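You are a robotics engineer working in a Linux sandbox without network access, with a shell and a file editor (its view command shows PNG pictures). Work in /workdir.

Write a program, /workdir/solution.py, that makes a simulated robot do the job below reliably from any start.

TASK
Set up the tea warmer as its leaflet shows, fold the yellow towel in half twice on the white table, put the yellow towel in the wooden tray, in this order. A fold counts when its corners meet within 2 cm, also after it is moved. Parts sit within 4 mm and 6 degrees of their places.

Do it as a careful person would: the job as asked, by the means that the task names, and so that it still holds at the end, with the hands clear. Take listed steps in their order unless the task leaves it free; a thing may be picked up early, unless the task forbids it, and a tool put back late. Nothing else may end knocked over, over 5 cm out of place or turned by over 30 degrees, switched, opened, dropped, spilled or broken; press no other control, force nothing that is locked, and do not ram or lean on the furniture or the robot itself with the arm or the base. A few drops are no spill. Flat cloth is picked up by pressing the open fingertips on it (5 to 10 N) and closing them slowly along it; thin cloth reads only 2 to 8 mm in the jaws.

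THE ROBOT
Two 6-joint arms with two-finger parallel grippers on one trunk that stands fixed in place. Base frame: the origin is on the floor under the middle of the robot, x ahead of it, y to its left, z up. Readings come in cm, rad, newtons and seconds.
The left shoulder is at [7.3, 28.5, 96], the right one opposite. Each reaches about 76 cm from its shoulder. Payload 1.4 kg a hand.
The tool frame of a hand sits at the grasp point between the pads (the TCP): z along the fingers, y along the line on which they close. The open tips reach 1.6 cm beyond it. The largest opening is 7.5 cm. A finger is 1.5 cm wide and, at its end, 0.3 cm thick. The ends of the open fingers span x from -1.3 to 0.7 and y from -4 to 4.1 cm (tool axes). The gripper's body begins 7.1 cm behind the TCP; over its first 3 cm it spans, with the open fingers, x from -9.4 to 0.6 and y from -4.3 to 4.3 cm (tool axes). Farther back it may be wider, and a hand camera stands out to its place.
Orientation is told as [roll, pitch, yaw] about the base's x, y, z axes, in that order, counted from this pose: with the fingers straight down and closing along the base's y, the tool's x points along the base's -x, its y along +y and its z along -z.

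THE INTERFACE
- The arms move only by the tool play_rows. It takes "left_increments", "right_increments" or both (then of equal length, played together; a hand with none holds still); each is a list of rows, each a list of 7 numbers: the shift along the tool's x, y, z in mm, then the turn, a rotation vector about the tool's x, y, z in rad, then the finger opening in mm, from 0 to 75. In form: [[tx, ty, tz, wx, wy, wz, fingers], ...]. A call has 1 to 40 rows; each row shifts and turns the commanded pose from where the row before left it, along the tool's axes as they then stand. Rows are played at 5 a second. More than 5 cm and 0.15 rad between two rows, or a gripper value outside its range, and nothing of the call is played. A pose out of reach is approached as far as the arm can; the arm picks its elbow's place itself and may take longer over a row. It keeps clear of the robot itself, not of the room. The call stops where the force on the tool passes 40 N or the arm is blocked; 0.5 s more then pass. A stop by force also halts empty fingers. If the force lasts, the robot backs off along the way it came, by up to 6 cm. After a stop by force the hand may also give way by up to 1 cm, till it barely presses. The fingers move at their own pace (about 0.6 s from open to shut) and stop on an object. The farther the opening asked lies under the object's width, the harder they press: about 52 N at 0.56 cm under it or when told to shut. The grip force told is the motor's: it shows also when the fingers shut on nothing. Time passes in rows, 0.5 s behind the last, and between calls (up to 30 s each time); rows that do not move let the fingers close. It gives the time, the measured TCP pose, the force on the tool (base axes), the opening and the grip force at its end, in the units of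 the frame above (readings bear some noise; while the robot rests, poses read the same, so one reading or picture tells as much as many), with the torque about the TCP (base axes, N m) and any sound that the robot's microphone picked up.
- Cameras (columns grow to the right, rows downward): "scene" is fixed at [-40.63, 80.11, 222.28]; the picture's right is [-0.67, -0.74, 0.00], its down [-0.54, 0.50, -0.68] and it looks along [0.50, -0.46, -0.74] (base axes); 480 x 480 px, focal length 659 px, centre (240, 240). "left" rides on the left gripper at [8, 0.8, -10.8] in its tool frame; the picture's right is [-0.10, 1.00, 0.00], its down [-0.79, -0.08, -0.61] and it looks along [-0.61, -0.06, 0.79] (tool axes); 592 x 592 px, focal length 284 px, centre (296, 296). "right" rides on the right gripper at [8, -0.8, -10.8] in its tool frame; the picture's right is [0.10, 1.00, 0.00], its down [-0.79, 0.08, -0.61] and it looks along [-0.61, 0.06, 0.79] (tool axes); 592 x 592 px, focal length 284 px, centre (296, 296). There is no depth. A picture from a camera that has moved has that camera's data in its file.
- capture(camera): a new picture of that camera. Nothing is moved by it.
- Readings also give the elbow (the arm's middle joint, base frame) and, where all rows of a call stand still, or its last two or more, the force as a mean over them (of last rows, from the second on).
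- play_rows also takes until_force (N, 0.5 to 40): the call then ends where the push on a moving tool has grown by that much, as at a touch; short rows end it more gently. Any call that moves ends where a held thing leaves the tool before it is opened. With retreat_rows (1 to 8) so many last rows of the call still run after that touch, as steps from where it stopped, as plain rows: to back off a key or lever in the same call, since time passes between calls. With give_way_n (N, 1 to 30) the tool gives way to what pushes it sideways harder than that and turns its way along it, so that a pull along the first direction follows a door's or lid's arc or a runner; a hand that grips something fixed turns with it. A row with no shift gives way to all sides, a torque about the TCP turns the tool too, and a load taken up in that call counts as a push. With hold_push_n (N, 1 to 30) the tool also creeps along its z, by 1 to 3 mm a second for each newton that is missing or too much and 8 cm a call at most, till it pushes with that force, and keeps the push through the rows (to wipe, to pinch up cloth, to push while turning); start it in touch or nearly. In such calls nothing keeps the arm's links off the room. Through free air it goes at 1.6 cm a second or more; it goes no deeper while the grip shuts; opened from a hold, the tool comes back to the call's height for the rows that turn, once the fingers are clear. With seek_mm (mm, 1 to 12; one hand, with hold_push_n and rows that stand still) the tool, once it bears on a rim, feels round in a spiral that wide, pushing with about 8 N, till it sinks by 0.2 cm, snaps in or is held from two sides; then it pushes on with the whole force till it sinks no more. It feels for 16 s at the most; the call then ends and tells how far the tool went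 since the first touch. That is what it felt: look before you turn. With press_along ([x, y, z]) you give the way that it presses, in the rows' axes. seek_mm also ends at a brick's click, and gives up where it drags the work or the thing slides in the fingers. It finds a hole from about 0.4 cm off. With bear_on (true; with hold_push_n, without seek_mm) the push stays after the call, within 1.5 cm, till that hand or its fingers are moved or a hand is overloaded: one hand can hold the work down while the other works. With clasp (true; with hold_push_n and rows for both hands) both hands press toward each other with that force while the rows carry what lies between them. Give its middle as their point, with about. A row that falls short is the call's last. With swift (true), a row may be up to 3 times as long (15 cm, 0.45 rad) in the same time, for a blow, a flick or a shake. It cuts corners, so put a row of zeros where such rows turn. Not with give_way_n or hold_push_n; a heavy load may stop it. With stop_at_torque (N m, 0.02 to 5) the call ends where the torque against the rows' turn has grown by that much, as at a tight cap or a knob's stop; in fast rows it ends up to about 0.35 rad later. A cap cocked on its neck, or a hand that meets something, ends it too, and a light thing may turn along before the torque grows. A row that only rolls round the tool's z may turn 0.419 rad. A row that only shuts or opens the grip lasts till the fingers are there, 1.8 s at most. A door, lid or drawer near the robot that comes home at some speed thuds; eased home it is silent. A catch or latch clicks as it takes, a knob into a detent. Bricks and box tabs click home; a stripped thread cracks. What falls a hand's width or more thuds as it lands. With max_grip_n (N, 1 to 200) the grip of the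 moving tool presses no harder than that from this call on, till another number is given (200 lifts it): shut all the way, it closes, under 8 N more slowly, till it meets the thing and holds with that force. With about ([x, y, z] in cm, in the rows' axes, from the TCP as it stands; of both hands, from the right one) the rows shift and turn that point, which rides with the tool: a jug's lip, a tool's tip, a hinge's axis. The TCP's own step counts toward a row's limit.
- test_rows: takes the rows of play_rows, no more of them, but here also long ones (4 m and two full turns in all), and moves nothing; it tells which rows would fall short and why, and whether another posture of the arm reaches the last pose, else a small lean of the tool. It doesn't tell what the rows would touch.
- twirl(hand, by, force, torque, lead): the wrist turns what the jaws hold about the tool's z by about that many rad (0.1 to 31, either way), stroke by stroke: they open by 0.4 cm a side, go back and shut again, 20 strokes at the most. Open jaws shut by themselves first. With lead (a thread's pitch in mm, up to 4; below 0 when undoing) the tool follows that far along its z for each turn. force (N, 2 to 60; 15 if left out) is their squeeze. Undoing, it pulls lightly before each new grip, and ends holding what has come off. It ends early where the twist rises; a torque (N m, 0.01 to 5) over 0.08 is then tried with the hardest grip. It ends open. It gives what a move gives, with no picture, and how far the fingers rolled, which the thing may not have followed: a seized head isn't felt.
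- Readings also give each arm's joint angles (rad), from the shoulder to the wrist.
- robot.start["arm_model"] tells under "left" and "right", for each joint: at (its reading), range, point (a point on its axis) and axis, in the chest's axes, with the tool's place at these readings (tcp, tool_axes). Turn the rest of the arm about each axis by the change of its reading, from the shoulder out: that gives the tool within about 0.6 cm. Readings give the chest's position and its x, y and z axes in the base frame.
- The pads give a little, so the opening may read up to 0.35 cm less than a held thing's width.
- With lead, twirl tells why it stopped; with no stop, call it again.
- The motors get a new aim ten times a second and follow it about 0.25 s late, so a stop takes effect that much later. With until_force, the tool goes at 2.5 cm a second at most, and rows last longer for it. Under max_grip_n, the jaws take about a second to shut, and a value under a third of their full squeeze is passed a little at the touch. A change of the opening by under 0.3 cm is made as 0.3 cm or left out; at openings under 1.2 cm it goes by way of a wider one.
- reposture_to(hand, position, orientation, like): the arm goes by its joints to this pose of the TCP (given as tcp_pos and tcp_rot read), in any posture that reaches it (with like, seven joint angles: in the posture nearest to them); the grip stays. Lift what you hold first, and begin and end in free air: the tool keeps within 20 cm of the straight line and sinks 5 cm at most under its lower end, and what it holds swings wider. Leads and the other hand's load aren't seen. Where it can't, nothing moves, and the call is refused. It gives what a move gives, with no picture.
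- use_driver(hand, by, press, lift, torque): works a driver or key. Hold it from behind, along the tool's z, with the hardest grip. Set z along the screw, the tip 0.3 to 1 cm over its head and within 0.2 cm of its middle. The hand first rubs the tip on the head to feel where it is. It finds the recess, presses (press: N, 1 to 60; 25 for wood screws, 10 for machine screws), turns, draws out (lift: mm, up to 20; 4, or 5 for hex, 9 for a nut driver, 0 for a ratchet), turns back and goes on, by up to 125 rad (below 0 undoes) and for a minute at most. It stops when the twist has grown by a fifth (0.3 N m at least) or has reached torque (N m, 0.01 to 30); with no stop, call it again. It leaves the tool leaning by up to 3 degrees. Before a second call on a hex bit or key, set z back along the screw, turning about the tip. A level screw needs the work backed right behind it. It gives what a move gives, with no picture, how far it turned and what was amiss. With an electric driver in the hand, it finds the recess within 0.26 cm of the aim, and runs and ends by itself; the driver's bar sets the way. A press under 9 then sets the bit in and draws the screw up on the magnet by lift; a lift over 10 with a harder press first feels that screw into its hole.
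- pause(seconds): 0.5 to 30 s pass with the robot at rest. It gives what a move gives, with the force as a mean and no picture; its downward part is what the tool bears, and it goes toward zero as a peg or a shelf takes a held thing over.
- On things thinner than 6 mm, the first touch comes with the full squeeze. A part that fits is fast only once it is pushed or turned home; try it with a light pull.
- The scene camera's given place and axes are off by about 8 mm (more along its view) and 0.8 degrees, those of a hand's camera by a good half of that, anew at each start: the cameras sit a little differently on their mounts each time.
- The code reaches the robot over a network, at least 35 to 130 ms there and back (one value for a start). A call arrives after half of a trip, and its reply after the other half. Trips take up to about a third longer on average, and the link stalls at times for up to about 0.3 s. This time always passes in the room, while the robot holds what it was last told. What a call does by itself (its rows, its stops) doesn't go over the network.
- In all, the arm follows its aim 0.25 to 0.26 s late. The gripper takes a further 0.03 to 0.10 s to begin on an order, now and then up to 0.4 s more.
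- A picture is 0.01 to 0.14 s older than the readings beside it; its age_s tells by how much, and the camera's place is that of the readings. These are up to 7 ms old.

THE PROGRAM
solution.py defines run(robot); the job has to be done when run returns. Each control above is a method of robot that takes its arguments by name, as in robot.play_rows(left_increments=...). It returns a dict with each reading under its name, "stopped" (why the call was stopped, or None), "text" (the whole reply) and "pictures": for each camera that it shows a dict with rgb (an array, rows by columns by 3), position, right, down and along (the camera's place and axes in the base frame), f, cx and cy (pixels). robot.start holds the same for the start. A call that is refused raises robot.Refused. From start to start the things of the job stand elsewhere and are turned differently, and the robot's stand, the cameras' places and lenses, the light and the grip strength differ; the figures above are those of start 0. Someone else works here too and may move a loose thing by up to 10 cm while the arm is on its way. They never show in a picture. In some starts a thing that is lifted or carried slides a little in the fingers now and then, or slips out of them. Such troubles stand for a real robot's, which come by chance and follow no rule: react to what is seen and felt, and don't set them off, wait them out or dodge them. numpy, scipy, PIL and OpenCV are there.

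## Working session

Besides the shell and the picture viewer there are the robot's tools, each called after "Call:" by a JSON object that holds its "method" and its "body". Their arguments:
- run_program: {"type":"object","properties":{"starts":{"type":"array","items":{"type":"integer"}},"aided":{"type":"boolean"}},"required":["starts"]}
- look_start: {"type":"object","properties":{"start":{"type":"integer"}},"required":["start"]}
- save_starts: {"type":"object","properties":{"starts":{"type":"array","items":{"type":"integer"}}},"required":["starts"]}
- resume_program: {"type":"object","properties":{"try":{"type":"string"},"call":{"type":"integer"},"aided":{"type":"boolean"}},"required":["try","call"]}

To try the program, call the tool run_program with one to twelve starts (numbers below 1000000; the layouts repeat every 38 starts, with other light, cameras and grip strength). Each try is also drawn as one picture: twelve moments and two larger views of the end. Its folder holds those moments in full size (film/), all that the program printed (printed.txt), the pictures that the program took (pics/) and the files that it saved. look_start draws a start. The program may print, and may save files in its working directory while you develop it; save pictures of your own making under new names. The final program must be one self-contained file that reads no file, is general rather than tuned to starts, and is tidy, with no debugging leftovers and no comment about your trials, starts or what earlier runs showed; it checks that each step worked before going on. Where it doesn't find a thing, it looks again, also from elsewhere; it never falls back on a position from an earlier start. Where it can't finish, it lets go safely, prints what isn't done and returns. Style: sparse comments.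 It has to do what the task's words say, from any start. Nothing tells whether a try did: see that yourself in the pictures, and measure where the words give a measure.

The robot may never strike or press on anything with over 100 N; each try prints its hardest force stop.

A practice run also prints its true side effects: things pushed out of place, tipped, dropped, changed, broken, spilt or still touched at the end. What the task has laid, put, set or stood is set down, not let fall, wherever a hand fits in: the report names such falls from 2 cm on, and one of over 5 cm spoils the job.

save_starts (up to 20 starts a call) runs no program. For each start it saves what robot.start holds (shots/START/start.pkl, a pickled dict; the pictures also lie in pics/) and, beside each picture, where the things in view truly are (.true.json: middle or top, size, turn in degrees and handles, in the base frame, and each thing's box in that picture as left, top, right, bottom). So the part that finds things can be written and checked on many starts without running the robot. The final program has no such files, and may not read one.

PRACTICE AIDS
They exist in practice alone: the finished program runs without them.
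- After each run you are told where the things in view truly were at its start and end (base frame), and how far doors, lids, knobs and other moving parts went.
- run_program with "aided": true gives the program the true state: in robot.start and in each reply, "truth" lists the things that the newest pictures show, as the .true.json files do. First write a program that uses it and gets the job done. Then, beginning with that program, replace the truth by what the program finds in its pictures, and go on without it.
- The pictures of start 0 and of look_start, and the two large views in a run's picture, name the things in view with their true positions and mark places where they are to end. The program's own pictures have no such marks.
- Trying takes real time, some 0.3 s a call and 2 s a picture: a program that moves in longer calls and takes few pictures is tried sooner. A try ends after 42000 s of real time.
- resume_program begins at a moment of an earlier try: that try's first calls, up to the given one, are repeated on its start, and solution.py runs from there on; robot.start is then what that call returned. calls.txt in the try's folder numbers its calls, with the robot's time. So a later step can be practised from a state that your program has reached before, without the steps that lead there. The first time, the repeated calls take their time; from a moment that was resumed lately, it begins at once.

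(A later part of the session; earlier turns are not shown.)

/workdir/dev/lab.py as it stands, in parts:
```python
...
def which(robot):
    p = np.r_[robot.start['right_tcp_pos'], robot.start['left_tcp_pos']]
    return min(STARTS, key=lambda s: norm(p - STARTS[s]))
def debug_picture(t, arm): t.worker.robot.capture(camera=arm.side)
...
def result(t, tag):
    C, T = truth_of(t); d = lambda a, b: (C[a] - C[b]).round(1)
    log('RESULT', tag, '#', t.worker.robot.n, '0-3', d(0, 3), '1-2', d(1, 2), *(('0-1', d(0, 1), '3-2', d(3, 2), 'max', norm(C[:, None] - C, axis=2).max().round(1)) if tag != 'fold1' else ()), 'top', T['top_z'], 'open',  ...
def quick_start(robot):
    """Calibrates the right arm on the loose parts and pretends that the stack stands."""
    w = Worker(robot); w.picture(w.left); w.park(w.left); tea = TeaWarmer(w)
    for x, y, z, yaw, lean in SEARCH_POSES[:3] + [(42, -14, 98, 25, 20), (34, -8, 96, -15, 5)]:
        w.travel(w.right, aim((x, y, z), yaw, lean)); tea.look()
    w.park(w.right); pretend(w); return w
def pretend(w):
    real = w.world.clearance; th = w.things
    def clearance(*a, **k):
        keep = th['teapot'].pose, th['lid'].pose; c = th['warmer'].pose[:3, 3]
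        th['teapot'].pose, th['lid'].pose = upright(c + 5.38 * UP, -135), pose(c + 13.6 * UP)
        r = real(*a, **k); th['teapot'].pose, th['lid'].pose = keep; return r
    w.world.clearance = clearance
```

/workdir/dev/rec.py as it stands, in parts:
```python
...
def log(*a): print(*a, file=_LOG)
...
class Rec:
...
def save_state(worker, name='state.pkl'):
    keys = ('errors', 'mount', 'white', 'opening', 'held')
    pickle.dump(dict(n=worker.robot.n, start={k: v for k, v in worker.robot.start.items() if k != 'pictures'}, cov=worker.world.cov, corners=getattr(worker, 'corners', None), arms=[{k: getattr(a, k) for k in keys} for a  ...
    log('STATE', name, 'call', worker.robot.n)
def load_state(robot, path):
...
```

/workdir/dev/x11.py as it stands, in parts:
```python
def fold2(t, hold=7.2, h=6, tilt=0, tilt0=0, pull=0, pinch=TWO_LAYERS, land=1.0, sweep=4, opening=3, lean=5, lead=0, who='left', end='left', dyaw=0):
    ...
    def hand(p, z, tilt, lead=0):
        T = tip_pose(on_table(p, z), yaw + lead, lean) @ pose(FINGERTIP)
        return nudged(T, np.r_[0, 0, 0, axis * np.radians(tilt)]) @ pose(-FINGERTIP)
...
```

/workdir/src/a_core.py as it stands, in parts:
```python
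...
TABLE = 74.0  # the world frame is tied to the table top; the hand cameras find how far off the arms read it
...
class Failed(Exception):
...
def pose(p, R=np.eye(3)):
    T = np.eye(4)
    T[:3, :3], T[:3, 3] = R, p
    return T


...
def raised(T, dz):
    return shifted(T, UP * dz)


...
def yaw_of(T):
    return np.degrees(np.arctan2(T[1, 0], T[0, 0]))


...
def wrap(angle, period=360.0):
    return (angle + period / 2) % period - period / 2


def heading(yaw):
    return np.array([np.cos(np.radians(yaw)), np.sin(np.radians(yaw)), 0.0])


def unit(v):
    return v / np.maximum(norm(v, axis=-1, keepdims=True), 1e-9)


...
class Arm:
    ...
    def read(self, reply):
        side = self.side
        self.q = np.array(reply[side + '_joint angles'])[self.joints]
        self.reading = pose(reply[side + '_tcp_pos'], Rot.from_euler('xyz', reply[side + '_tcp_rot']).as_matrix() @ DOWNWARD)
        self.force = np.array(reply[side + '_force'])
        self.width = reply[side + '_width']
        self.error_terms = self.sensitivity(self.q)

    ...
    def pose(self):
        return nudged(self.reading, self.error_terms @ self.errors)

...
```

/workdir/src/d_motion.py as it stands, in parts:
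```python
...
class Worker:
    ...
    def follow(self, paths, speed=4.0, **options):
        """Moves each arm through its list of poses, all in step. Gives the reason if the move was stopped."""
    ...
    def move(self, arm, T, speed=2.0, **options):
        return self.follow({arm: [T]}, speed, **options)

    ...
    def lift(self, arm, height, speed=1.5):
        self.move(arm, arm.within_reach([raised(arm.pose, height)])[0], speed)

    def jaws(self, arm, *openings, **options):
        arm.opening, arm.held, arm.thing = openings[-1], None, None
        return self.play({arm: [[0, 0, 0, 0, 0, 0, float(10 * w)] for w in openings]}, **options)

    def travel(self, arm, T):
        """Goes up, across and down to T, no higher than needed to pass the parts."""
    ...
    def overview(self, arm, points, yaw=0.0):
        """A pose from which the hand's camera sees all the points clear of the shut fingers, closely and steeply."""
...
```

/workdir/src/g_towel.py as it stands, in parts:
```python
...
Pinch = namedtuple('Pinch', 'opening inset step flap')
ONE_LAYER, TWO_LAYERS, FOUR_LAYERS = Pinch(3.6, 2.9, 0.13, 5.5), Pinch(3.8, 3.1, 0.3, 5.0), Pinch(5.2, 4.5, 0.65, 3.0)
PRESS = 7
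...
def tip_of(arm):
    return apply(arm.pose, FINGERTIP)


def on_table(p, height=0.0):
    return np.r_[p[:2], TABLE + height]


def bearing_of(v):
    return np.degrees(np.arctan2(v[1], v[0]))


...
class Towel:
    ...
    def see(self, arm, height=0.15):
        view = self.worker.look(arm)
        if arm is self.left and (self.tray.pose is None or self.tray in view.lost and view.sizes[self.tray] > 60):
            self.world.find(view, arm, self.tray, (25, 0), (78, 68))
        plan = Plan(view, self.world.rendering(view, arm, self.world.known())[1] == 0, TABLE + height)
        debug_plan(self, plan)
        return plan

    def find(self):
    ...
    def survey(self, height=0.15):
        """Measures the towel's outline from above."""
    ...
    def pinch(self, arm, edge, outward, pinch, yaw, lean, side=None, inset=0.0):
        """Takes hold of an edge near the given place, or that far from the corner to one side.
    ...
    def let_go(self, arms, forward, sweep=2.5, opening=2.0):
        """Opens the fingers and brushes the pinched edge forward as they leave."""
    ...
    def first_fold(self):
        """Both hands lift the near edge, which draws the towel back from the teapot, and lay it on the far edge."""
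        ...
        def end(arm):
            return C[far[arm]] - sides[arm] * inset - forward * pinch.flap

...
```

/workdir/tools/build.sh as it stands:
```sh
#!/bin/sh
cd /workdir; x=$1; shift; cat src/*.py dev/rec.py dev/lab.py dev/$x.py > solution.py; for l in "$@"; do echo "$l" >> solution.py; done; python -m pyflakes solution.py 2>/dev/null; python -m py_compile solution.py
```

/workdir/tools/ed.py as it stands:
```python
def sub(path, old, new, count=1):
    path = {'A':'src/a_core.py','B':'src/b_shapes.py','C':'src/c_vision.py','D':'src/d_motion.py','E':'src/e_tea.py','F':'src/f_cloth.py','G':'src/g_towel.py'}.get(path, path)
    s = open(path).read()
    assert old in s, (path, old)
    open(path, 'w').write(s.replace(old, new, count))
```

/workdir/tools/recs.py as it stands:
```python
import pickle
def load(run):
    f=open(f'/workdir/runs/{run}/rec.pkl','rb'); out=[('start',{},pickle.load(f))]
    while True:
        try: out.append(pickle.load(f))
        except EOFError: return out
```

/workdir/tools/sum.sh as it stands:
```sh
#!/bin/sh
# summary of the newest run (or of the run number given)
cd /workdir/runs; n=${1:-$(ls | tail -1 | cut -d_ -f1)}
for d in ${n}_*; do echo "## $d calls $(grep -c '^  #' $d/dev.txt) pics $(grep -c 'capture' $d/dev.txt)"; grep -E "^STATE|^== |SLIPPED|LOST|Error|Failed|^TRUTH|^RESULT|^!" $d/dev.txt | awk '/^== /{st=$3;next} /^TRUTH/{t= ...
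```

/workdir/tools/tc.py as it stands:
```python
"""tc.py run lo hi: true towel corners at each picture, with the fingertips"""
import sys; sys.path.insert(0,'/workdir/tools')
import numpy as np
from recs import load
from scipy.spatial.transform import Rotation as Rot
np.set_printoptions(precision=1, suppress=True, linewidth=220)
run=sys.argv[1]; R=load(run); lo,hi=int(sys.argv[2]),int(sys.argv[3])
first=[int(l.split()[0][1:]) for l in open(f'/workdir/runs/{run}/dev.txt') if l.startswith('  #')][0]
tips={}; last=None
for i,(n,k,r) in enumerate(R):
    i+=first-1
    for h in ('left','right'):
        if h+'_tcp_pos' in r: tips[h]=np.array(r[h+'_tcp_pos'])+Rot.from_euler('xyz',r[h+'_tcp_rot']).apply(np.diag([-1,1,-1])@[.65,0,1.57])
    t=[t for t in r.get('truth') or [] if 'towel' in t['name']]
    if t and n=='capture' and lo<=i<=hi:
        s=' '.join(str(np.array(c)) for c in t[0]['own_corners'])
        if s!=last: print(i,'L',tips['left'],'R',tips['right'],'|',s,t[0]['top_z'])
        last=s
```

```bash
cd /workdir && tools/sum.sh | grep -v STATE; python tools/pm.py 7 270 0,0,592,440 028_start15:70-85 028_start31:71-86 028_start13:70-85
```

```text
## 028_start13 calls 90 pics 41
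: RESULT pinch left 34 roll 1.3 touch [ 0.2 -0.   0.3] moved [1.6 0.1 0. ] width 0.22
: RESULT pinch right 42 roll -1.4 touch [-0.1 -0.   0.3] moved [ 1.5 -0.   0. ] width 0.22
: RESULT plan [0, 30]
: RESULT landed [ 0.2 -0.3  1.1] [0.3 0.3 1.3]
: RESULT fold1 # 61 0-3 [-0.6 -0.1  1.1] 1-2 [-2.   0.6  1.6] top 75.8 open 0.54
: RESULT variant {'h': 9}
: RESULT pinch left 68 roll -3.6 touch [ 0.1 -0.  -0.1] moved [ 0.2 -1.5  0. ] width 0.38
: RESULT landed [0.  0.1 0.9] 0.39 tilt -3.0
: RESULT fold2 # 85 0-3 [ 0.5 -0.5  0. ] 1-2 [-1.   0.6  0.5] 0-1 [1.1 0.8 0.8] 3-2 [-0.4  1.9  1.3] max 2.3 top 77.3 open 0.28

## 028_start15 calls 90 pics 41
:    LOST infuser [ 48.05 -31.43] [ 48.09 -33.31]
: RESULT pinch left 34 roll 1.0 touch [ 0.1 -0.   0.2] moved [1.3 0.1 0. ] width 0.23
: RESULT pinch right 42 roll -1.1 touch [ 0.  -0.1  0. ] moved [1.8 0.1 0.1] width 0.21
: RESULT plan [0, 25]
: RESULT landed [ 0.1 -0.3  1. ] [0.1 0.2 1. ]
: RESULT fold1 # 61 0-3 [ 0.  -1.   1.1] 1-2 [-2.5  1.2  1. ] top 76.1 open 0.53
: RESULT variant {}
: RESULT pinch left 68 roll -3.5 touch [-0.1  0.  -0.1] moved [ 0.3 -1.4  0. ] width 0.21
: RESULT landed [-0.  -0.3  1.1] 0.21 tilt -0.0
: RESULT fold2 # 85 0-3 [ 1.  -1.  -0.1] 1-2 [-1.6  0.7  0.9] 0-1 [0.5 1.4 0.6] 3-2 [-2.1  3.1  1.6] max 4.1 top 78.0 open 0.28

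## 028_start3 calls 97 pics 44
: RESULT pinch left 34 roll 0.8 touch [0.  0.1 0.3] moved [1.6 0.1 0. ] width 0.19
: RESULT pinch right 42 roll -1.0 touch [ 0.1 -0.   0.5] moved [1.4 0.1 0.1] width 0.26
: RESULT plan [0, 20]
: RESULT landed [ 0.2 -0.2  1.1] [-0.   0.4  1.1]
: RESULT fold1 # 61 0-3 [-1.   0.   0.1] 1-2 [-2.9  0.8  1.5] top 75.7 open 0.55
: RESULT variant {'h': 6, 'tilt0': 20, 'pinch': Pinch(opening=3.0, inset=2.2, step=0.3, flap=3.5)}
: RESULT pinch left 69 roll -4.9 touch [0.1 0.  0. ] moved [ 0.8 -0.9  0.2] width 0.2
: RESULT landed [0.  0.1 1. ] 0.19 tilt 0.0
:     raise Failed('cannot see the whole towel')
: <run_path>.Failed: cannot see the whole towel

## 028_start31 calls 91 pics 41
: RESULT pinch left 34 roll 1.0 touch [-0.   0.   0.3] moved [1.6 0.1 0. ] width 0.24
: RESULT pinch right 42 roll -1.3 touch [0.2 0.  0.3] moved [ 1.5 -0.1  0. ] width 0.24
: RESULT plan [0, 25]
: RESULT landed [ 0.1 -0.3  1.1] [0.1 0.3 1.1]
: RESULT fold1 # 61 0-3 [-0.7 -0.3  1.1] 1-2 [-2.8  0.4  1.6] top 75.8 open 0.54
: RESULT variant {'h': 4.5, 'tilt0': 30}
: RESULT pinch left 69 roll -3.8 touch [ 0.1 -0.  -0. ] moved [ 0.2 -1.6  0. ] width 0.53
: RESULT landed [ 0. -0.  1.] 0.53 tilt -0.0
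: RESULT fold2 # 86 0-3 [ 0.2 -0.3 -0.2] 1-2 [-1.8  0.3  0.5] 0-1 [1.1 0.8 1. ] 3-2 [-0.9  1.4  1.7] max 2.4 top 76.6 open 0.28
```

View /workdir/view/m.png

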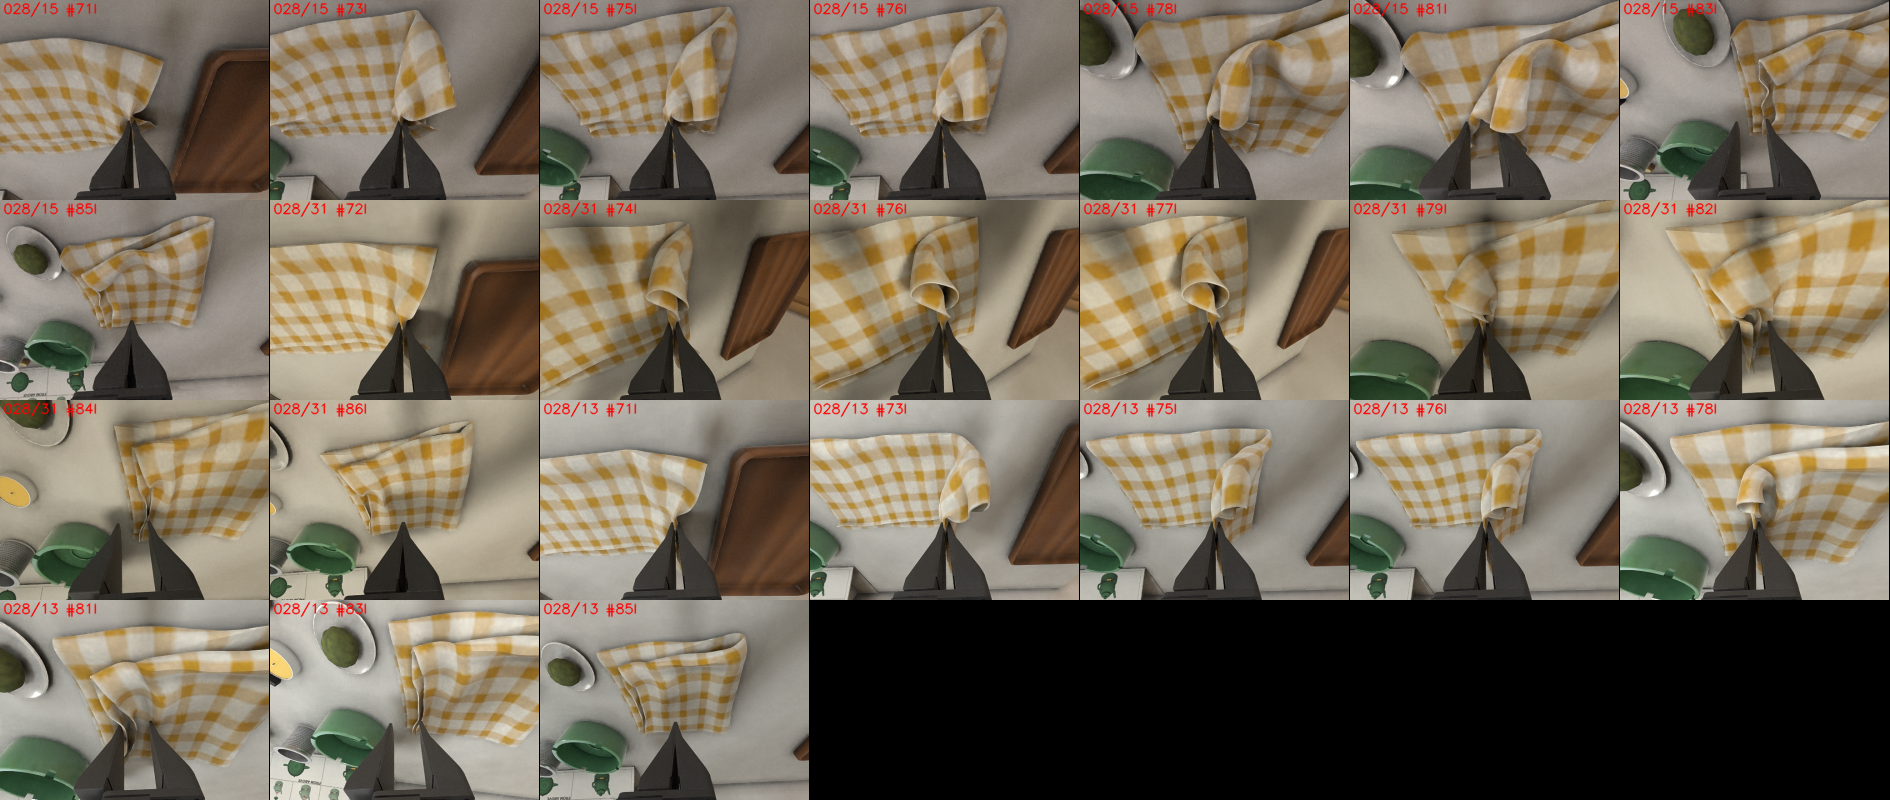

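```bash
cd /workdir && python tools/pm.py 4 470 100,90,492,360 028_start13:57,58,61,85 028_start31:57,58,61,86 028_start15:57,58,61,85; python tools/tc.py 028_start13 44 85 | cut -c1-170
```

```text
45 L [36.6 22.8 83.9] R [36.8 -7.3 83.9] | [36.1 25.4 83.7] [36.  -9.8 83.8] [ 52.  -10.5  74.1] [50.5 25.8 74.1] 85.1
48 L [42.1 22.8 78.1] R [43.3 -7.1 78. ] | [41.7 25.4 77.9] [41.7 -8.9 77.8] [ 52.  -10.5  74.1] [50.4 25.8 74.1] 79.2
51 L [45.7 22.8 75.2] R [46.9 -7.2 75.4] | [45.3 25.4 75. ] [45.2 -8.4 75.2] [ 51.7 -10.6  74.1] [50.4 25.6 74.1] 76.7
54 L [45.5 23.3 75. ] R [46.7 -7.9 75. ] | [43.8 24.8 75.5] [46.1 -8.2 76.9] [ 51.9 -10.6  74.1] [50.2 25.6 74.1] 77.0
57 L [47.8 23.3 79.6] R [49.  -7.8 79.9] | [49.6 25.5 75.2] [ 49.9 -10.   75.7] [ 51.9 -10.6  74.1] [50.2 25.6 74.1] 75.8
69 L [43.4 21.9 74.1] R [ 27.4 -40.   97.2] | [49.2 24.8 77. ] [50.  -9.1 75.7] [52.1 -9.7 74.1] [48.4 24.8 76. ] 77.1
71 L [43.  21.5 77.2] R [ 27.4 -40.   97.2] | [49.2 23.8 79.8] [50.  -9.1 75.7] [52.1 -9.7 74.1] [48.3 24.1 78.9] 79.9
73 L [44.1 11.8 83.5] R [ 27.4 -40.   97.2] | [50.5 13.9 86. ] [50.  -9.1 75.7] [52.1 -9.7 74.1] [49.3 14.3 85.5] 86.4
75 L [44.3  4.9 83. ] R [ 27.4 -40.   97.2] | [50.7  7.1 85.5] [50.  -9.1 75.7] [52.1 -9.7 74.1] [49.5  7.5 84.8] 86.3
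78 L [44.9 -5.2 75.4] R [ 27.4 -40.1  97.2] | [51.2 -2.7 77.9] [50.5 -9.1 75.7] [52.1 -9.8 74.1] [50.2 -2.2 77. ] 78.0
81 L [44.7 -5.4 75.2] R [ 27.4 -40.   97.2] | [52.  -7.7 76.6] [50.9 -9.3 74.8] [52.  -9.9 74.1] [51.1 -7.  76.8] 77.3
83 L [44.7 -9.3 79.5] R [ 27.4 -40.   97.2] | [52.1 -8.5 75.4] [51.  -9.3 74.6] [52.  -9.9 74.1] [51.6 -8.  75.4] 77.3
```

View /workdir/view/m.png

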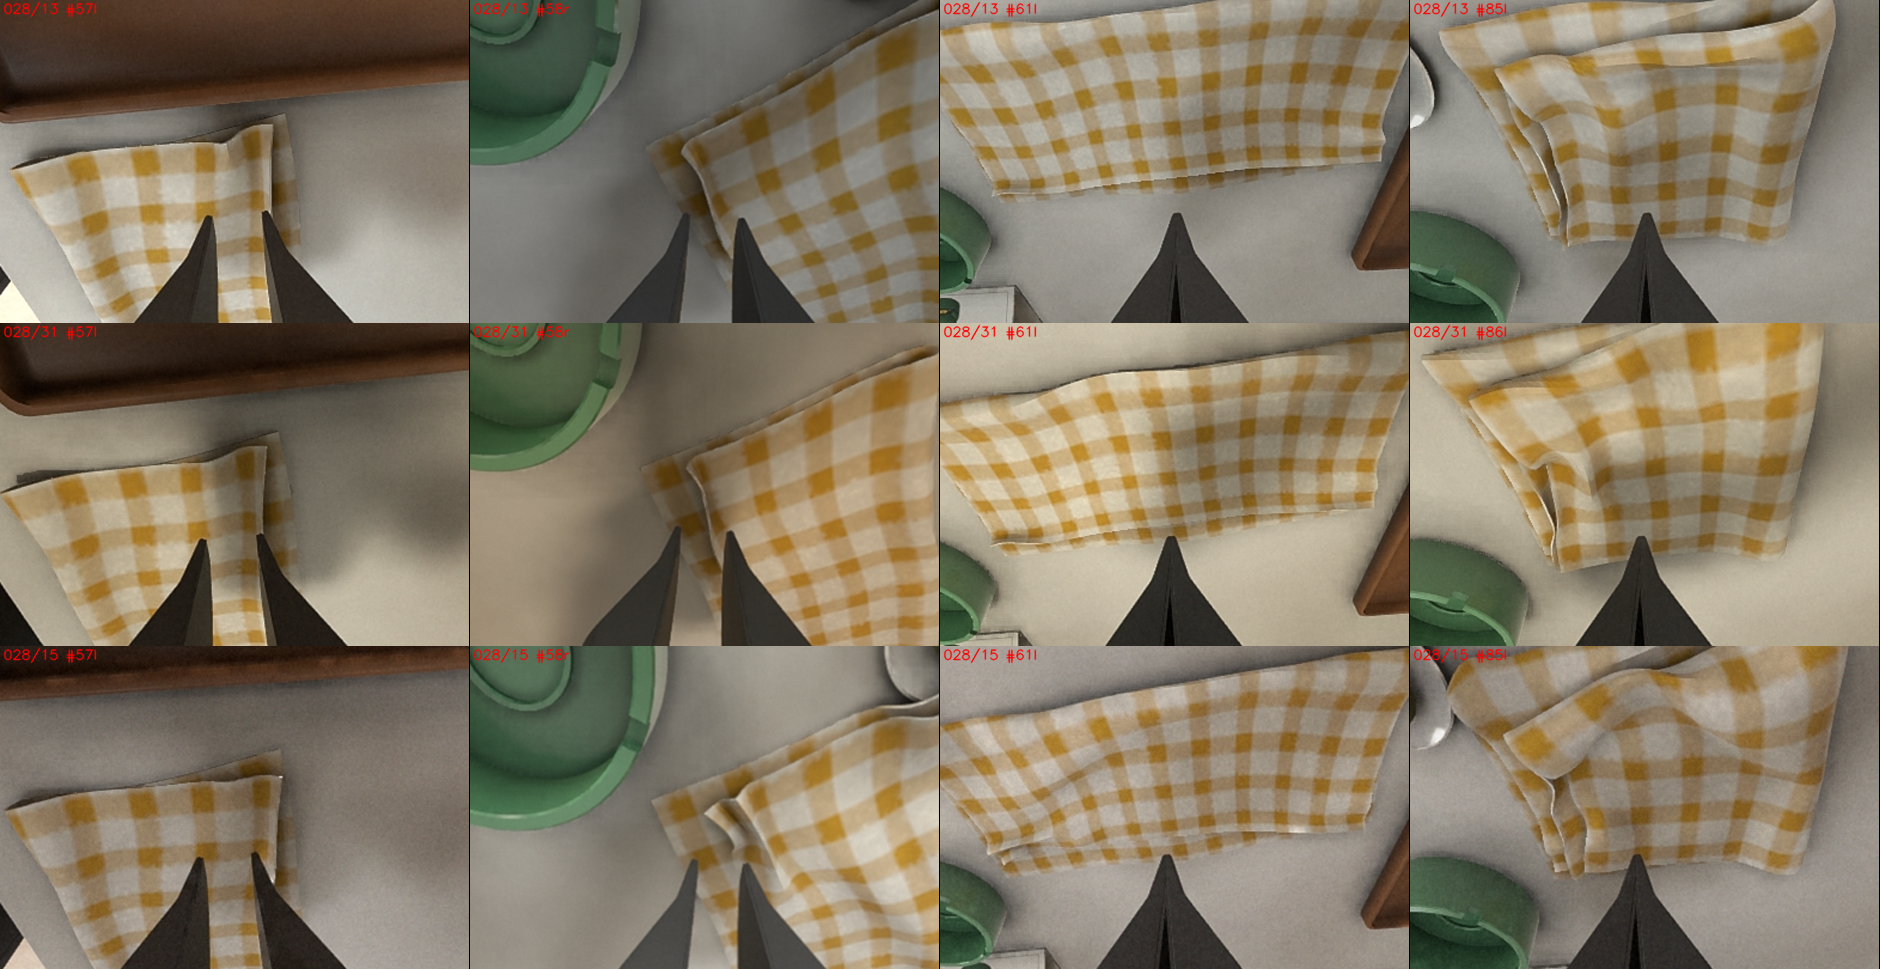

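```bash
cd /workdir && python - <<'E'
exec(open('tools/ed.py').read())
sub('G',"return C[far[arm]] - sides[arm] * inset - forward * pinch.flap","return C[far[arm]] - sides[arm] * inset - forward * (pinch.flap - 1.5 * (arm is self.right))")
sub('G',"Pinch(3.8, 3.1, 0.3, 5.0)","Pinch(3.8, 3.1, 0.3, 3.8)")
s=open('dev/x11.py').read()
s=s[:s.index('VAR =')]+'''
def press(t, force=10):
    w, C, arm = t.worker, t.corners, t.left
    p = C[2] + unit(C[1] - C[2]) * 1.2 + unit(C[3] - C[2]) * 1.6; arm.opening = 1.0
    at = t.hand(arm, [on_table(p, 0.8)], 0, 5)[0]
    w.travel(arm, raised(at, 4)); w.move(arm, raised(at, 1.0), 1.0)
    w.jaws(arm, *[1.0] * 12, hold_push_n=force, press_along=(-arm.pose[2, :3]).tolist()); debug_picture(t, arm)
    result(t, 'pressing'); w.lift(arm, 4); debug_picture(t, arm); result(t, 'pressed')
def to_tray(t, pinch=FOUR_LAYERS, h=5):
    w, C, arm = t.worker, t.corners, t.left
    out = unit(C[0] + C[3] - C[1] - C[2]); yaw = bearing_of(out) - 90
    if t.pinch(arm, (C[0] + C[3]) / 2, out, pinch, yaw, 5) is None: raise Failed('pinch')
    result(t, 'held')
    start = tip_of(arm)[:2]; length = (start - (C[1] + C[2]) / 2) @ out
    T = t.tray.pose; tyaw = wrap(yaw_of(T), 180); way = heading(tyaw + 90)[:2]; along = heading(tyaw)[:2]
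    end = T[:2, 3] + way * (length - 9.9 + 0.8) - along * 2
    log('RESULT tray', start.round(1), end.round(1), round(length, 1))
    w.follow({arm: t.hand(arm, [on_table(start + out, 2), on_table(start + out * 4, h), on_table(end - way * 14, h), on_table(end - way * 2, h)], tyaw, 5)}, 1.5)
    t.see(arm, .8); result(t, 'over')
    w.follow({arm: t.hand(arm, [on_table(end, 3), on_table(end + way * .3, 1.7)], tyaw, 5)}, 0.7)
    debug_picture(t, arm); t.let_go([arm], way, 1.5, 3); debug_picture(t, arm)
    t.corners = C + end - start
VAR = {25: dict(hold=8.7, h=9), 33: dict(hold=8.7, h=6, tilt0=30), 22: dict(hold=10, h=9, tilt0=20), 4: dict(hold=8, h=12, tilt0=30)}
def run(robot):
    robot = Rec(robot)
    try:
        if 'STATE' in globals():
            w = load_state(robot, STATE); pretend(w); t = Towel(w); t.corners = w.corners; v = V
        else:
            w = quick_start(robot); t = Towel(w); t.find(); t.survey(); w.corners = t.corners; save_state(w)
            t.first_fold(); t.survey(.4); result(t, 'fold1'); w.corners = t.corners; save_state(w, 'state1.pkl'); v = VAR.get(which(robot), {})
        log('RESULT variant', v)
        fold2(t, **v); t.survey(.8); result(t, 'fold2'); w.corners = t.corners; save_state(w, 'state2.pkl')
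        press(t); to_tray(t); w.travel(t.left, w.overview(t.left, np.insert(t.corners, 2, TABLE, axis=1))); t.see(t.left, 1.2); result(t, 'end')
    except Exception:
        log(traceback.format_exc()); print(traceback.format_exc()[-100:])
'''
open('dev/x11.py','w').write(s)
E
tools/build.sh x11
```

```text
(no output)
```

Call:
{"method": "run_program", "body": {"starts": [25,33,22,4], "aided": true}}

```text
start 25: the program ran to its end; ended at 173 s after 110 calls; force stops 0; side effects: none; picture: runs/029_start25/film.png
truly, at the start (base frame, cm): green tea warmer middle [49.0, -19.5, 76.5], turned -45.0 degrees; tealight middle [32.9, -24.7, 74.8], turned -106.0 degrees; cross grate middle [32.4, -32.1, 74.6], turned -38.0 degrees; green teapot middle [48.9, -42.0, 78.4], turned 180.0 degrees; ginger piece middle [44.6, -53.3, 74.8], turned -104.0 degrees; steel infuser middle [50.6, -31.0, 77.0], turned -87.0 degrees; blooming tea ball middle [30.7, -16.9, 76.0], turned -85.0 degrees; green teapot lid middle [27.8, -50.5, 75.9], turned -32.0 degrees; yellow towel middle [46.5, 7.9, 74.1], its own corners [[30.4, 26.2, 74.2], [31.6, -10.0, 74.3], [61.7, -9.9, 74.1], [60.5, 26.4, 74.1]], 100% lying open; white table top [51.5, -3.0, 74.0], turned -90.0 degrees; towel tray top [46.3, 38.0, 74.5], turned -3.0 degrees; little dish middle [30.7, -16.9, 74.6], turned -85.0 degrees; teapot leaflet middle [68.9, -33.0, 85.4], turned -90.0 degrees
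truly, at the end (base frame, cm): green tea warmer middle [49.0, -19.5, 76.5], turned -45.0 degrees; tealight middle [32.9, -24.7, 74.8], turned -106.0 degrees; cross grate middle [32.4, -32.1, 74.6], turned -38.0 degrees; green teapot middle [48.9, -42.0, 78.4], turned 180.0 degrees; ginger piece middle [44.6, -53.3, 74.8], turned -104.0 degrees; steel infuser middle [50.6, -31.0, 77.0], turned -87.0 degrees; blooming tea ball middle [30.7, -16.9, 76.0], turned -85.0 degrees; green teapot lid middle [27.8, -50.5, 75.9], turned -32.0 degrees; yellow towel middle [44.5, 36.7, 75.2], its own corners [[50.6, 28.6, 76.9], [51.3, 28.0, 76.7], [51.5, 27.5, 77.2], [50.1, 30.1, 75.5]], 26% lying open; white table top [51.5, -3.0, 74.0], turned -90.0 degrees; towel tray top [46.3, 38.0, 74.5], turned -3.0 degrees; wooden tray middle [46.3, 38.0, 75.2], turned -3.0 degrees; little dish middle [30.7, -16.9, 74.6], turned -85.0 degrees; lower tree half middle [40.5, -71.1, 78.7], turned -90.0 degrees; gingerbread fence middle [35.5, -75.5, 76.9], turned -90.0 degrees; gingerbread roof middle [26.5, -75.5, 75.2], turned 0.0 degrees

start 33: the program ran to its end; ended at 160 s after 109 calls; force stops 0; side effects: none; picture: runs/029_start33/film.png
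truly, at the start (base frame, cm): green tea warmer middle [44.0, -19.5, 76.5], turned -45.0 degrees; tealight middle [31.3, -23.0, 74.8], turned -83.0 degrees; cross grate middle [27.5, -31.6, 74.6], turned -39.0 degrees; green teapot middle [43.9, -43.6, 78.4], turned -179.0 degrees; ginger piece middle [28.3, -28.0, 74.8], turned -85.0 degrees; steel infuser middle [47.1, -32.3, 77.0], turned -87.0 degrees; blooming tea ball middle [27.4, -15.0, 76.0], turned -101.0 degrees; green teapot lid middle [28.3, -50.4, 75.9], turned -84.0 degrees; yellow towel middle [41.5, 7.9, 74.1], its own corners [[25.4, 26.2, 74.2], [26.6, -10.0, 74.3], [56.7, -9.9, 74.1], [55.5, 26.4, 74.1]], 100% lying open; white table top [46.5, -3.0, 74.0], turned -90.0 degrees; towel tray top [41.5, 38.5, 74.5], turned 0.0 degrees; lower tree half middle [35.5, -71.1, 78.7], turned -90.0 degrees; little dish middle [27.4, -15.0, 74.6], turned -101.0 degrees; gingerbread fence middle [30.5, -75.5, 76.9], turned -90.0 degrees; gingerbread roof middle [21.5, -75.5, 75.2], turned 0.0 degrees; gingerbread wall middle [40.5, -75.5, 78.4], turned -90.0 degrees
truly, at the end (base frame, cm): green tea warmer middle [44.0, -19.5, 76.5], turned -45.0 degrees; tealight middle [31.3, -23.0, 74.8], turned -83.0 degrees; cross grate middle [27.5, -31.6, 74.6], turned -39.0 degrees; green teapot middle [43.9, -43.6, 78.4], turned -179.0 degrees; ginger piece middle [28.3, -28.0, 74.8], turned -85.0 degrees; steel infuser middle [47.1, -32.3, 77.0], turned -87.0 degrees; blooming tea ball middle [27.4, -15.0, 76.0], turned -101.0 degrees; green teapot lid middle [28.3, -50.4, 75.9], turned -84.0 degrees; yellow towel middle [39.4, 41.4, 75.2], its own corners [[44.0, 31.9, 75.3], [44.8, 31.5, 76.5], [45.4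, 30.5, 76.9], [49.3, 49.2, 75.0]], 30% lying open; white table top [46.5, -3.0, 74.0], turned -90.0 degrees; towel tray top [41.4, 40.5, 74.5], turned 0.0 degrees; wooden tray middle [41.4, 40.5, 75.2], turned 0.0 degrees; little dish middle [27.4, -15.0, 74.6], turned -101.0 degrees; lower tree half middle [35.5, -71.1, 78.7], turned -90.0 degrees; teapot leaflet middle [63.9, -33.0, 85.4], turned -90.0 degrees; gingerbread wall middle [40.5, -75.5, 78.4], turned -90.0 degrees

start 22: the program ran to its end; ended at 174 s after 110 calls; force stops 0; side effects: none; picture: runs/029_start22/film.png
truly, at the start (base frame, cm): green tea warmer middle [54.0, -19.5, 76.5], turned -45.0 degrees; tealight middle [41.2, -23.5, 74.8], turned -73.0 degrees; cross grate middle [39.0, -33.0, 74.6], turned -45.0 degrees; green teapot middle [51.4, -41.4, 78.4], turned -178.0 degrees; ginger piece middle [34.4, -24.6, 74.8], turned -89.0 degrees; steel infuser middle [53.0, -30.5, 77.0], turned -90.0 degrees; blooming tea ball middle [36.2, -15.0, 76.0], turned -100.0 degrees; green teapot lid middle [35.4, -53.2, 75.9], turned -179.0 degrees; yellow towel middle [51.5, 7.9, 74.1], its own corners [[35.4, 26.2, 74.2], [36.6, -10.0, 74.3], [66.7, -9.9, 74.1], [65.5, 26.4, 74.1]], 100% lying open; white table top [56.5, -3.0, 74.0], turned -90.0 degrees; towel tray top [51.6, 38.5, 74.5], turned -1.0 degrees; little dish middle [36.2, -15.0, 74.6], turned -100.0 degrees; teapot leaflet middle [73.9, -33.0, 85.4], turned -89.0 degrees
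truly, at the end (base frame, cm): green tea warmer middle [54.0, -19.5, 76.5], turned -45.0 degrees; tealight middle [41.2, -23.5, 74.8], turned -73.0 degrees; cross grate middle [39.0, -33.0, 74.6], turned -45.0 degrees; green teapot middle [51.4, -41.4, 78.4], turned -178.0 degrees; ginger piece middle [34.4, -24.6, 74.8], turned -89.0 degrees; steel infuser middle [53.0, -30.5, 77.0], turned -90.0 degrees; blooming tea ball middle [36.2, -15.0, 76.0], turned -100.0 degrees; green teapot lid middle [35.4, -53.2, 75.9], turned -179.0 degrees; yellow towel middle [49.8, 37.3, 75.2], its own corners [[55.2, 28.8, 78.7], [55.8, 28.6, 77.4], [55.8, 28.3, 77.5], [48.8, 40.1, 75.0]], 25% lying open; white table top [56.5, -3.0, 74.0], turned -90.0 degrees; towel tray top [51.7, 38.8, 74.5], turned -2.0 degrees; wooden tray middle [51.7, 38.8, 75.2], turned -2.0 degrees; little dish middle [36.2, -15.0, 74.6], turned -100.0 degrees; lower tree half middle [45.5, -71.1, 78.7], turned -90.0 degrees; gingerbread roof middle [31.5, -75.5, 75.2], turned 0.0 degrees; gingerbread fence middle [40.5, -75.5, 76.9], turned -90.0 degrees

start 4: the program ran to its end; ended at 152 s after 97 calls; force stops 0; side effects: none; picture: runs/029_start4/film.png
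truly, at the start (base frame, cm): green tea warmer middle [54.0, -14.5, 76.5], turned -45.0 degrees; tealight middle [41.6, -17.5, 74.8], turned -96.0 degrees; cross grate middle [37.8, -30.6, 74.6], turned -51.0 degrees; green teapot middle [53.9, -37.0, 78.4], turned 180.0 degrees; ginger piece middle [36.6, -18.6, 74.8], turned -87.0 degrees; steel infuser middle [56.0, -26.6, 77.0], turned -89.0 degrees; blooming tea ball middle [38.9, -8.6, 76.0], turned -93.0 degrees; green teapot lid middle [37.6, -45.8, 75.9], turned -163.0 degrees; yellow towel middle [51.5, 12.9, 74.1], its own corners [[35.4, 31.2, 74.2], [36.6, -5.0, 74.3], [66.7, -4.9, 74.1], [65.5, 31.4, 74.1]], 100% lying open; white table top [56.5, 2.0, 74.0], turned -90.0 degrees; towel tray top [54.6, 43.7, 74.5], turned -1.0 degrees; little dish middle [38.9, -8.6, 74.6], turned -93.0 degrees; teapot leaflet middle [73.9, -28.0, 85.4], turned -90.0 degrees; wooden tray middle [54.6, 43.7, 75.2], turned -1.0 degrees
truly, at the end (base frame, cm): green tea warmer middle [54.0, -14.5, 76.5], turned -45.0 degrees; tealight middle [41.6, -17.5, 74.8], turned -96.0 degrees; cross grate middle [37.8, -30.6, 74.6], turned -51.0 degrees; green teapot middle [53.9, -37.0, 78.4], turned 180.0 degrees; ginger piece middle [36.6, -18.6, 74.8], turned -87.0 degrees; steel infuser middle [56.0, -26.6, 77.0], turned -89.0 degrees; blooming tea ball middle [38.9, -8.6, 76.0], turned -93.0 degrees; green teapot lid middle [37.6, -45.8, 75.9], turned -163.0 degrees; yellow towel middle [45.4, 2.4, 74.6], its own corners [[50.2, -6.7, 75.6], [51.8, -6.6, 75.4], [51.9, -6.9, 74.1], [47.6, -1.7, 79.3]], 26% lying open; white table top [56.5, 2.0, 74.0], turned -90.0 degrees; little dish middle [38.9, -8.6, 74.6],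 turned -93.0 degrees; lower tree half middle [45.5, -66.1, 78.7], turned -90.0 degrees; gingerbread roof middle [31.5, -70.5, 75.2], turned 0.0 degrees; gingerbread fence middle [40.5, -70.5, 76.9], turned -90.0 degrees; teapot leaflet middle [73.9, -28.0, 85.4], turned -90.0 degrees; wooden tray middle [54.6, 43.7, 75.2], turned -1.0 degrees
survey
    raise Failed('cannot see the whole towel')
<run_path>.Failed: cannot see the whole towel
```

```bash
cd /workdir && tools/sum.sh | grep -vE "STATE|pinch (left 3|right)|landed.*\] \[" | cut -c3-; python tools/pm.py 7 270 0,0,592,440 029_start25:70-110 029_start33:69,71,73,75,78,81,83 029_start22:69,71,73,75,78,81,83  029_start4:70,72,74,76,79,82,84
```

```text
 029_start22 calls 115 pics 51
RESULT plan [0, 35]
RESULT fold1 # 62 0-3 [ 0.8 -0.2  0. ] 1-2 [-0.8  0.6  1.7] top 75.8 open 0.52
RESULT variant {'hold': 10, 'h': 9, 'tilt0': 20}
RESULT pinch left 69 roll -3.6 touch [-0.  0. -0.] moved [ 0.  -1.4  0.1] width 0.27
RESULT landed [ 0.2 -0.   1.4] 0.27 tilt -3.0
RESULT fold2 # 86 0-3 [  9.  -10.7   1.7] 1-2 [0.2 0.4 0.9] 0-1 [-0.1 -0.6  1.2] 3-2 [-8.9 10.5  0.4] max 14.1 top 76.5 open 0.27
RESULT pressing # 90 0-3 [  9.4 -10.9   0.8] 1-2 [0.4 0.4 0.2] 0-1 [ 0.3 -0.6  1. ] 3-2 [-8.7 10.7  0.4] max 14.4 top 76.5 open 0.28
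RESULT pressed # 92 0-3 [  9.  -11.    1.1] 1-2 [0.3 0.4 0.3] 0-1 [ 0.  -0.7  1.2] 3-2 [-8.7 10.7  0.4] max 14.3 top 76.5 open 0.28
RESULT pinch left 99 roll -6.5 touch [ 0.2 -0.  -0.1] moved [ 0.1 -2.2  0.3] width 0.59
RESULT held # 100 0-3 [  7.3 -12.7   1.6] 1-2 [0.3 0.3 0.5] 0-1 [-0.2 -0.2  1.7] 3-2 [-7.2 12.8  0.6] max 14.7 top 78.4 open 0.23
RESULT tray [45.1  0.1] [51.3 42.4] 12.9
RESULT over # 102 0-3 [  7.  -11.9   2. ] 1-2 [0.  0.2 1.8] 0-1 [-0.7 -0.5  1.5] 3-2 [-7.7 11.6  1.3] max 14.0 top 80.7 open 0.23
RESULT end # 110 0-3 [  6.4 -11.3   3.7] 1-2 [ 0.   0.3 -0.1] 0-1 [-0.6  0.2  1.3] 3-2 [-7.  11.8 -2.5] max 13.9 top 78.7 open 0.25

 029_start25 calls 115 pics 51
RESULT plan [0, 35]
RESULT fold1 # 61 0-3 [ 0.  -0.3  1.5] 1-2 [-1.3  0.7  1.6] top 75.8 open 0.53
RESULT variant {'hold': 8.7, 'h': 9}
RESULT pinch left 68 roll -3.9 touch [-0.  -0.   0.1] moved [ 0.2 -1.5  0. ] width 0.24
RESULT landed [-0.   0.   0.7] 0.24 tilt 1.0
RESULT fold2 # 85 0-3 [ 1.  -1.9 -0.1] 1-2 [-0.3  0.6  0.4] 0-1 [-0.8 -0.6  0.7] 3-2 [-2.1  1.9  1.2] max 3.1 top 76.9 open 0.28
RESULT pressing # 89 0-3 [ 0.9 -1.9 -0.4] 1-2 [-0.3  0.6  0.1] 0-1 [-0.9 -0.7  0.1] 3-2 [-2.1  1.8  0.6] max 2.8 top 77.0 open 0.27
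RESULT pressed # 91 0-3 [ 1.4 -2.  -0.2] 1-2 [-0.2  0.7  0.4] 0-1 [-1.  -0.7  0.5] 3-2 [-2.6  2.   1.1] max 3.5 top 76.9 open 0.27
RESULT pinch left 99 roll -6.1 touch [ 0.  -0.  -0.1] moved [ 0.1 -2.6 -0. ] width 0.42
RESULT held # 100 0-3 [ 0.6 -2.3  0. ] 1-2 [-0.2  0.7  0.3] 0-1 [-0.8 -0.4  0.6] 3-2 [-1.6  2.6  0.9] max 3.2 top 77.3 open 0.25
RESULT tray [40.7  2.9] [46.3 42.2] 13.2
RESULT over # 102 0-3 [ 0.7 -1.2  1.7] 1-2 [-0.2  1.1  0.1] 0-1 [-0.8  0.9  0.5] 3-2 [-1.7  3.2 -1.1] max 3.8 top 81.5 open 0.23
RESULT end # 110 0-3 [ 0.5 -1.5  1.4] 1-2 [-0.2  0.5 -0.5] 0-1 [-0.7  0.6  0.2] 3-2 [-1.4  2.6 -1.7] max 3.4 top 77.8 open 0.26

 029_start33 calls 114 pics 51
RESULT plan [0, 35]
RESULT fold1 # 61 0-3 [0.3 0.  1. ] 1-2 [-1.1  0.7  1.7] top 75.8 open 0.52
RESULT variant {'hold': 8.7, 'h': 6, 'tilt0': 30}
RESULT pinch left 68 roll -3.8 touch [-0.2  0.1 -0.1] moved [-0.  -1.8  0.1] width 0.2
RESULT landed [ 0. -0.  1.] 0.17 tilt 0.0
RESULT fold2 # 85 0-3 [ -4.3 -15.8   0.2] 1-2 [-1.1  0.5  1.7] 0-1 [-3.4  1.9 -1.5] 3-2 [-0.2 18.2  0. ] max 18.2 top 77.8 open 0.34
RESULT pressing # 89 0-3 [ -4.2 -16.    0.2] 1-2 [-1.2  1.8  0.2] 0-1 [-3.3  0.5  0. ] 3-2 [-0.3 18.3  0. ] max 18.3 top 77.7 open 0.34
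RESULT pressed # 91 0-3 [ -4.3 -15.9   0.2] 1-2 [-1.3  1.9  0.8] 0-1 [-3.2  0.3 -0.6] 3-2 [-0.2 18.1  0. ] max 18.1 top 77.7 open 0.34
RESULT pinch left 98 roll -6.1 touch [-0.   0.1 -0.1] moved [ 0.4 -2.2 -0.1] width 0.25
RESULT held # 99 0-3 [ -4.3 -15.2  -0.5] 1-2 [-1.2  1.5  1.2] 0-1 [-3.1  0.9 -1. ] 3-2 [ 0.  17.6  0.7] max 17.6 top 77.9 open 0.3
RESULT tray [34.7  6.1] [40.8 47.7] 18.0
RESULT over # 101 0-3 [ -2.4 -18.8   0.6] 1-2 [-0.8  2.   0.6] 0-1 [-0.6  0.4 -1.3] 3-2 [ 1.  21.2 -1.3] max 21.3 top 82.4 open 0.28
RESULT end # 109 0-3 [ -5.3 -17.3   0.3] 1-2 [-0.6  1.  -0.4] 0-1 [-0.8  0.4 -1.2] 3-2 [ 3.9 18.7 -1.9] max 19.2 top 79.8 open 0.3

 029_start4 calls 102 pics 47
RESULT plan [0, 40]
RESULT fold1 # 67 0-3 [ 1.6 -1.   0. ] 1-2 [-0.6  0.4  1.6] top 76.0 open 0.51
RESULT variant {'hold': 8, 'h': 12, 'tilt0': 30}
RESULT pinch left 74 roll -3.6 touch [ 0.1 -0.1  0.1] moved [ 0.2 -1.5  0.1] width 0.2
RESULT landed [ 0.1 -0.1  1.1] 0.2 tilt -0.0
    raise Failed('cannot see the whole towel')
<run_path>.Failed: cannot see the whole towel
```

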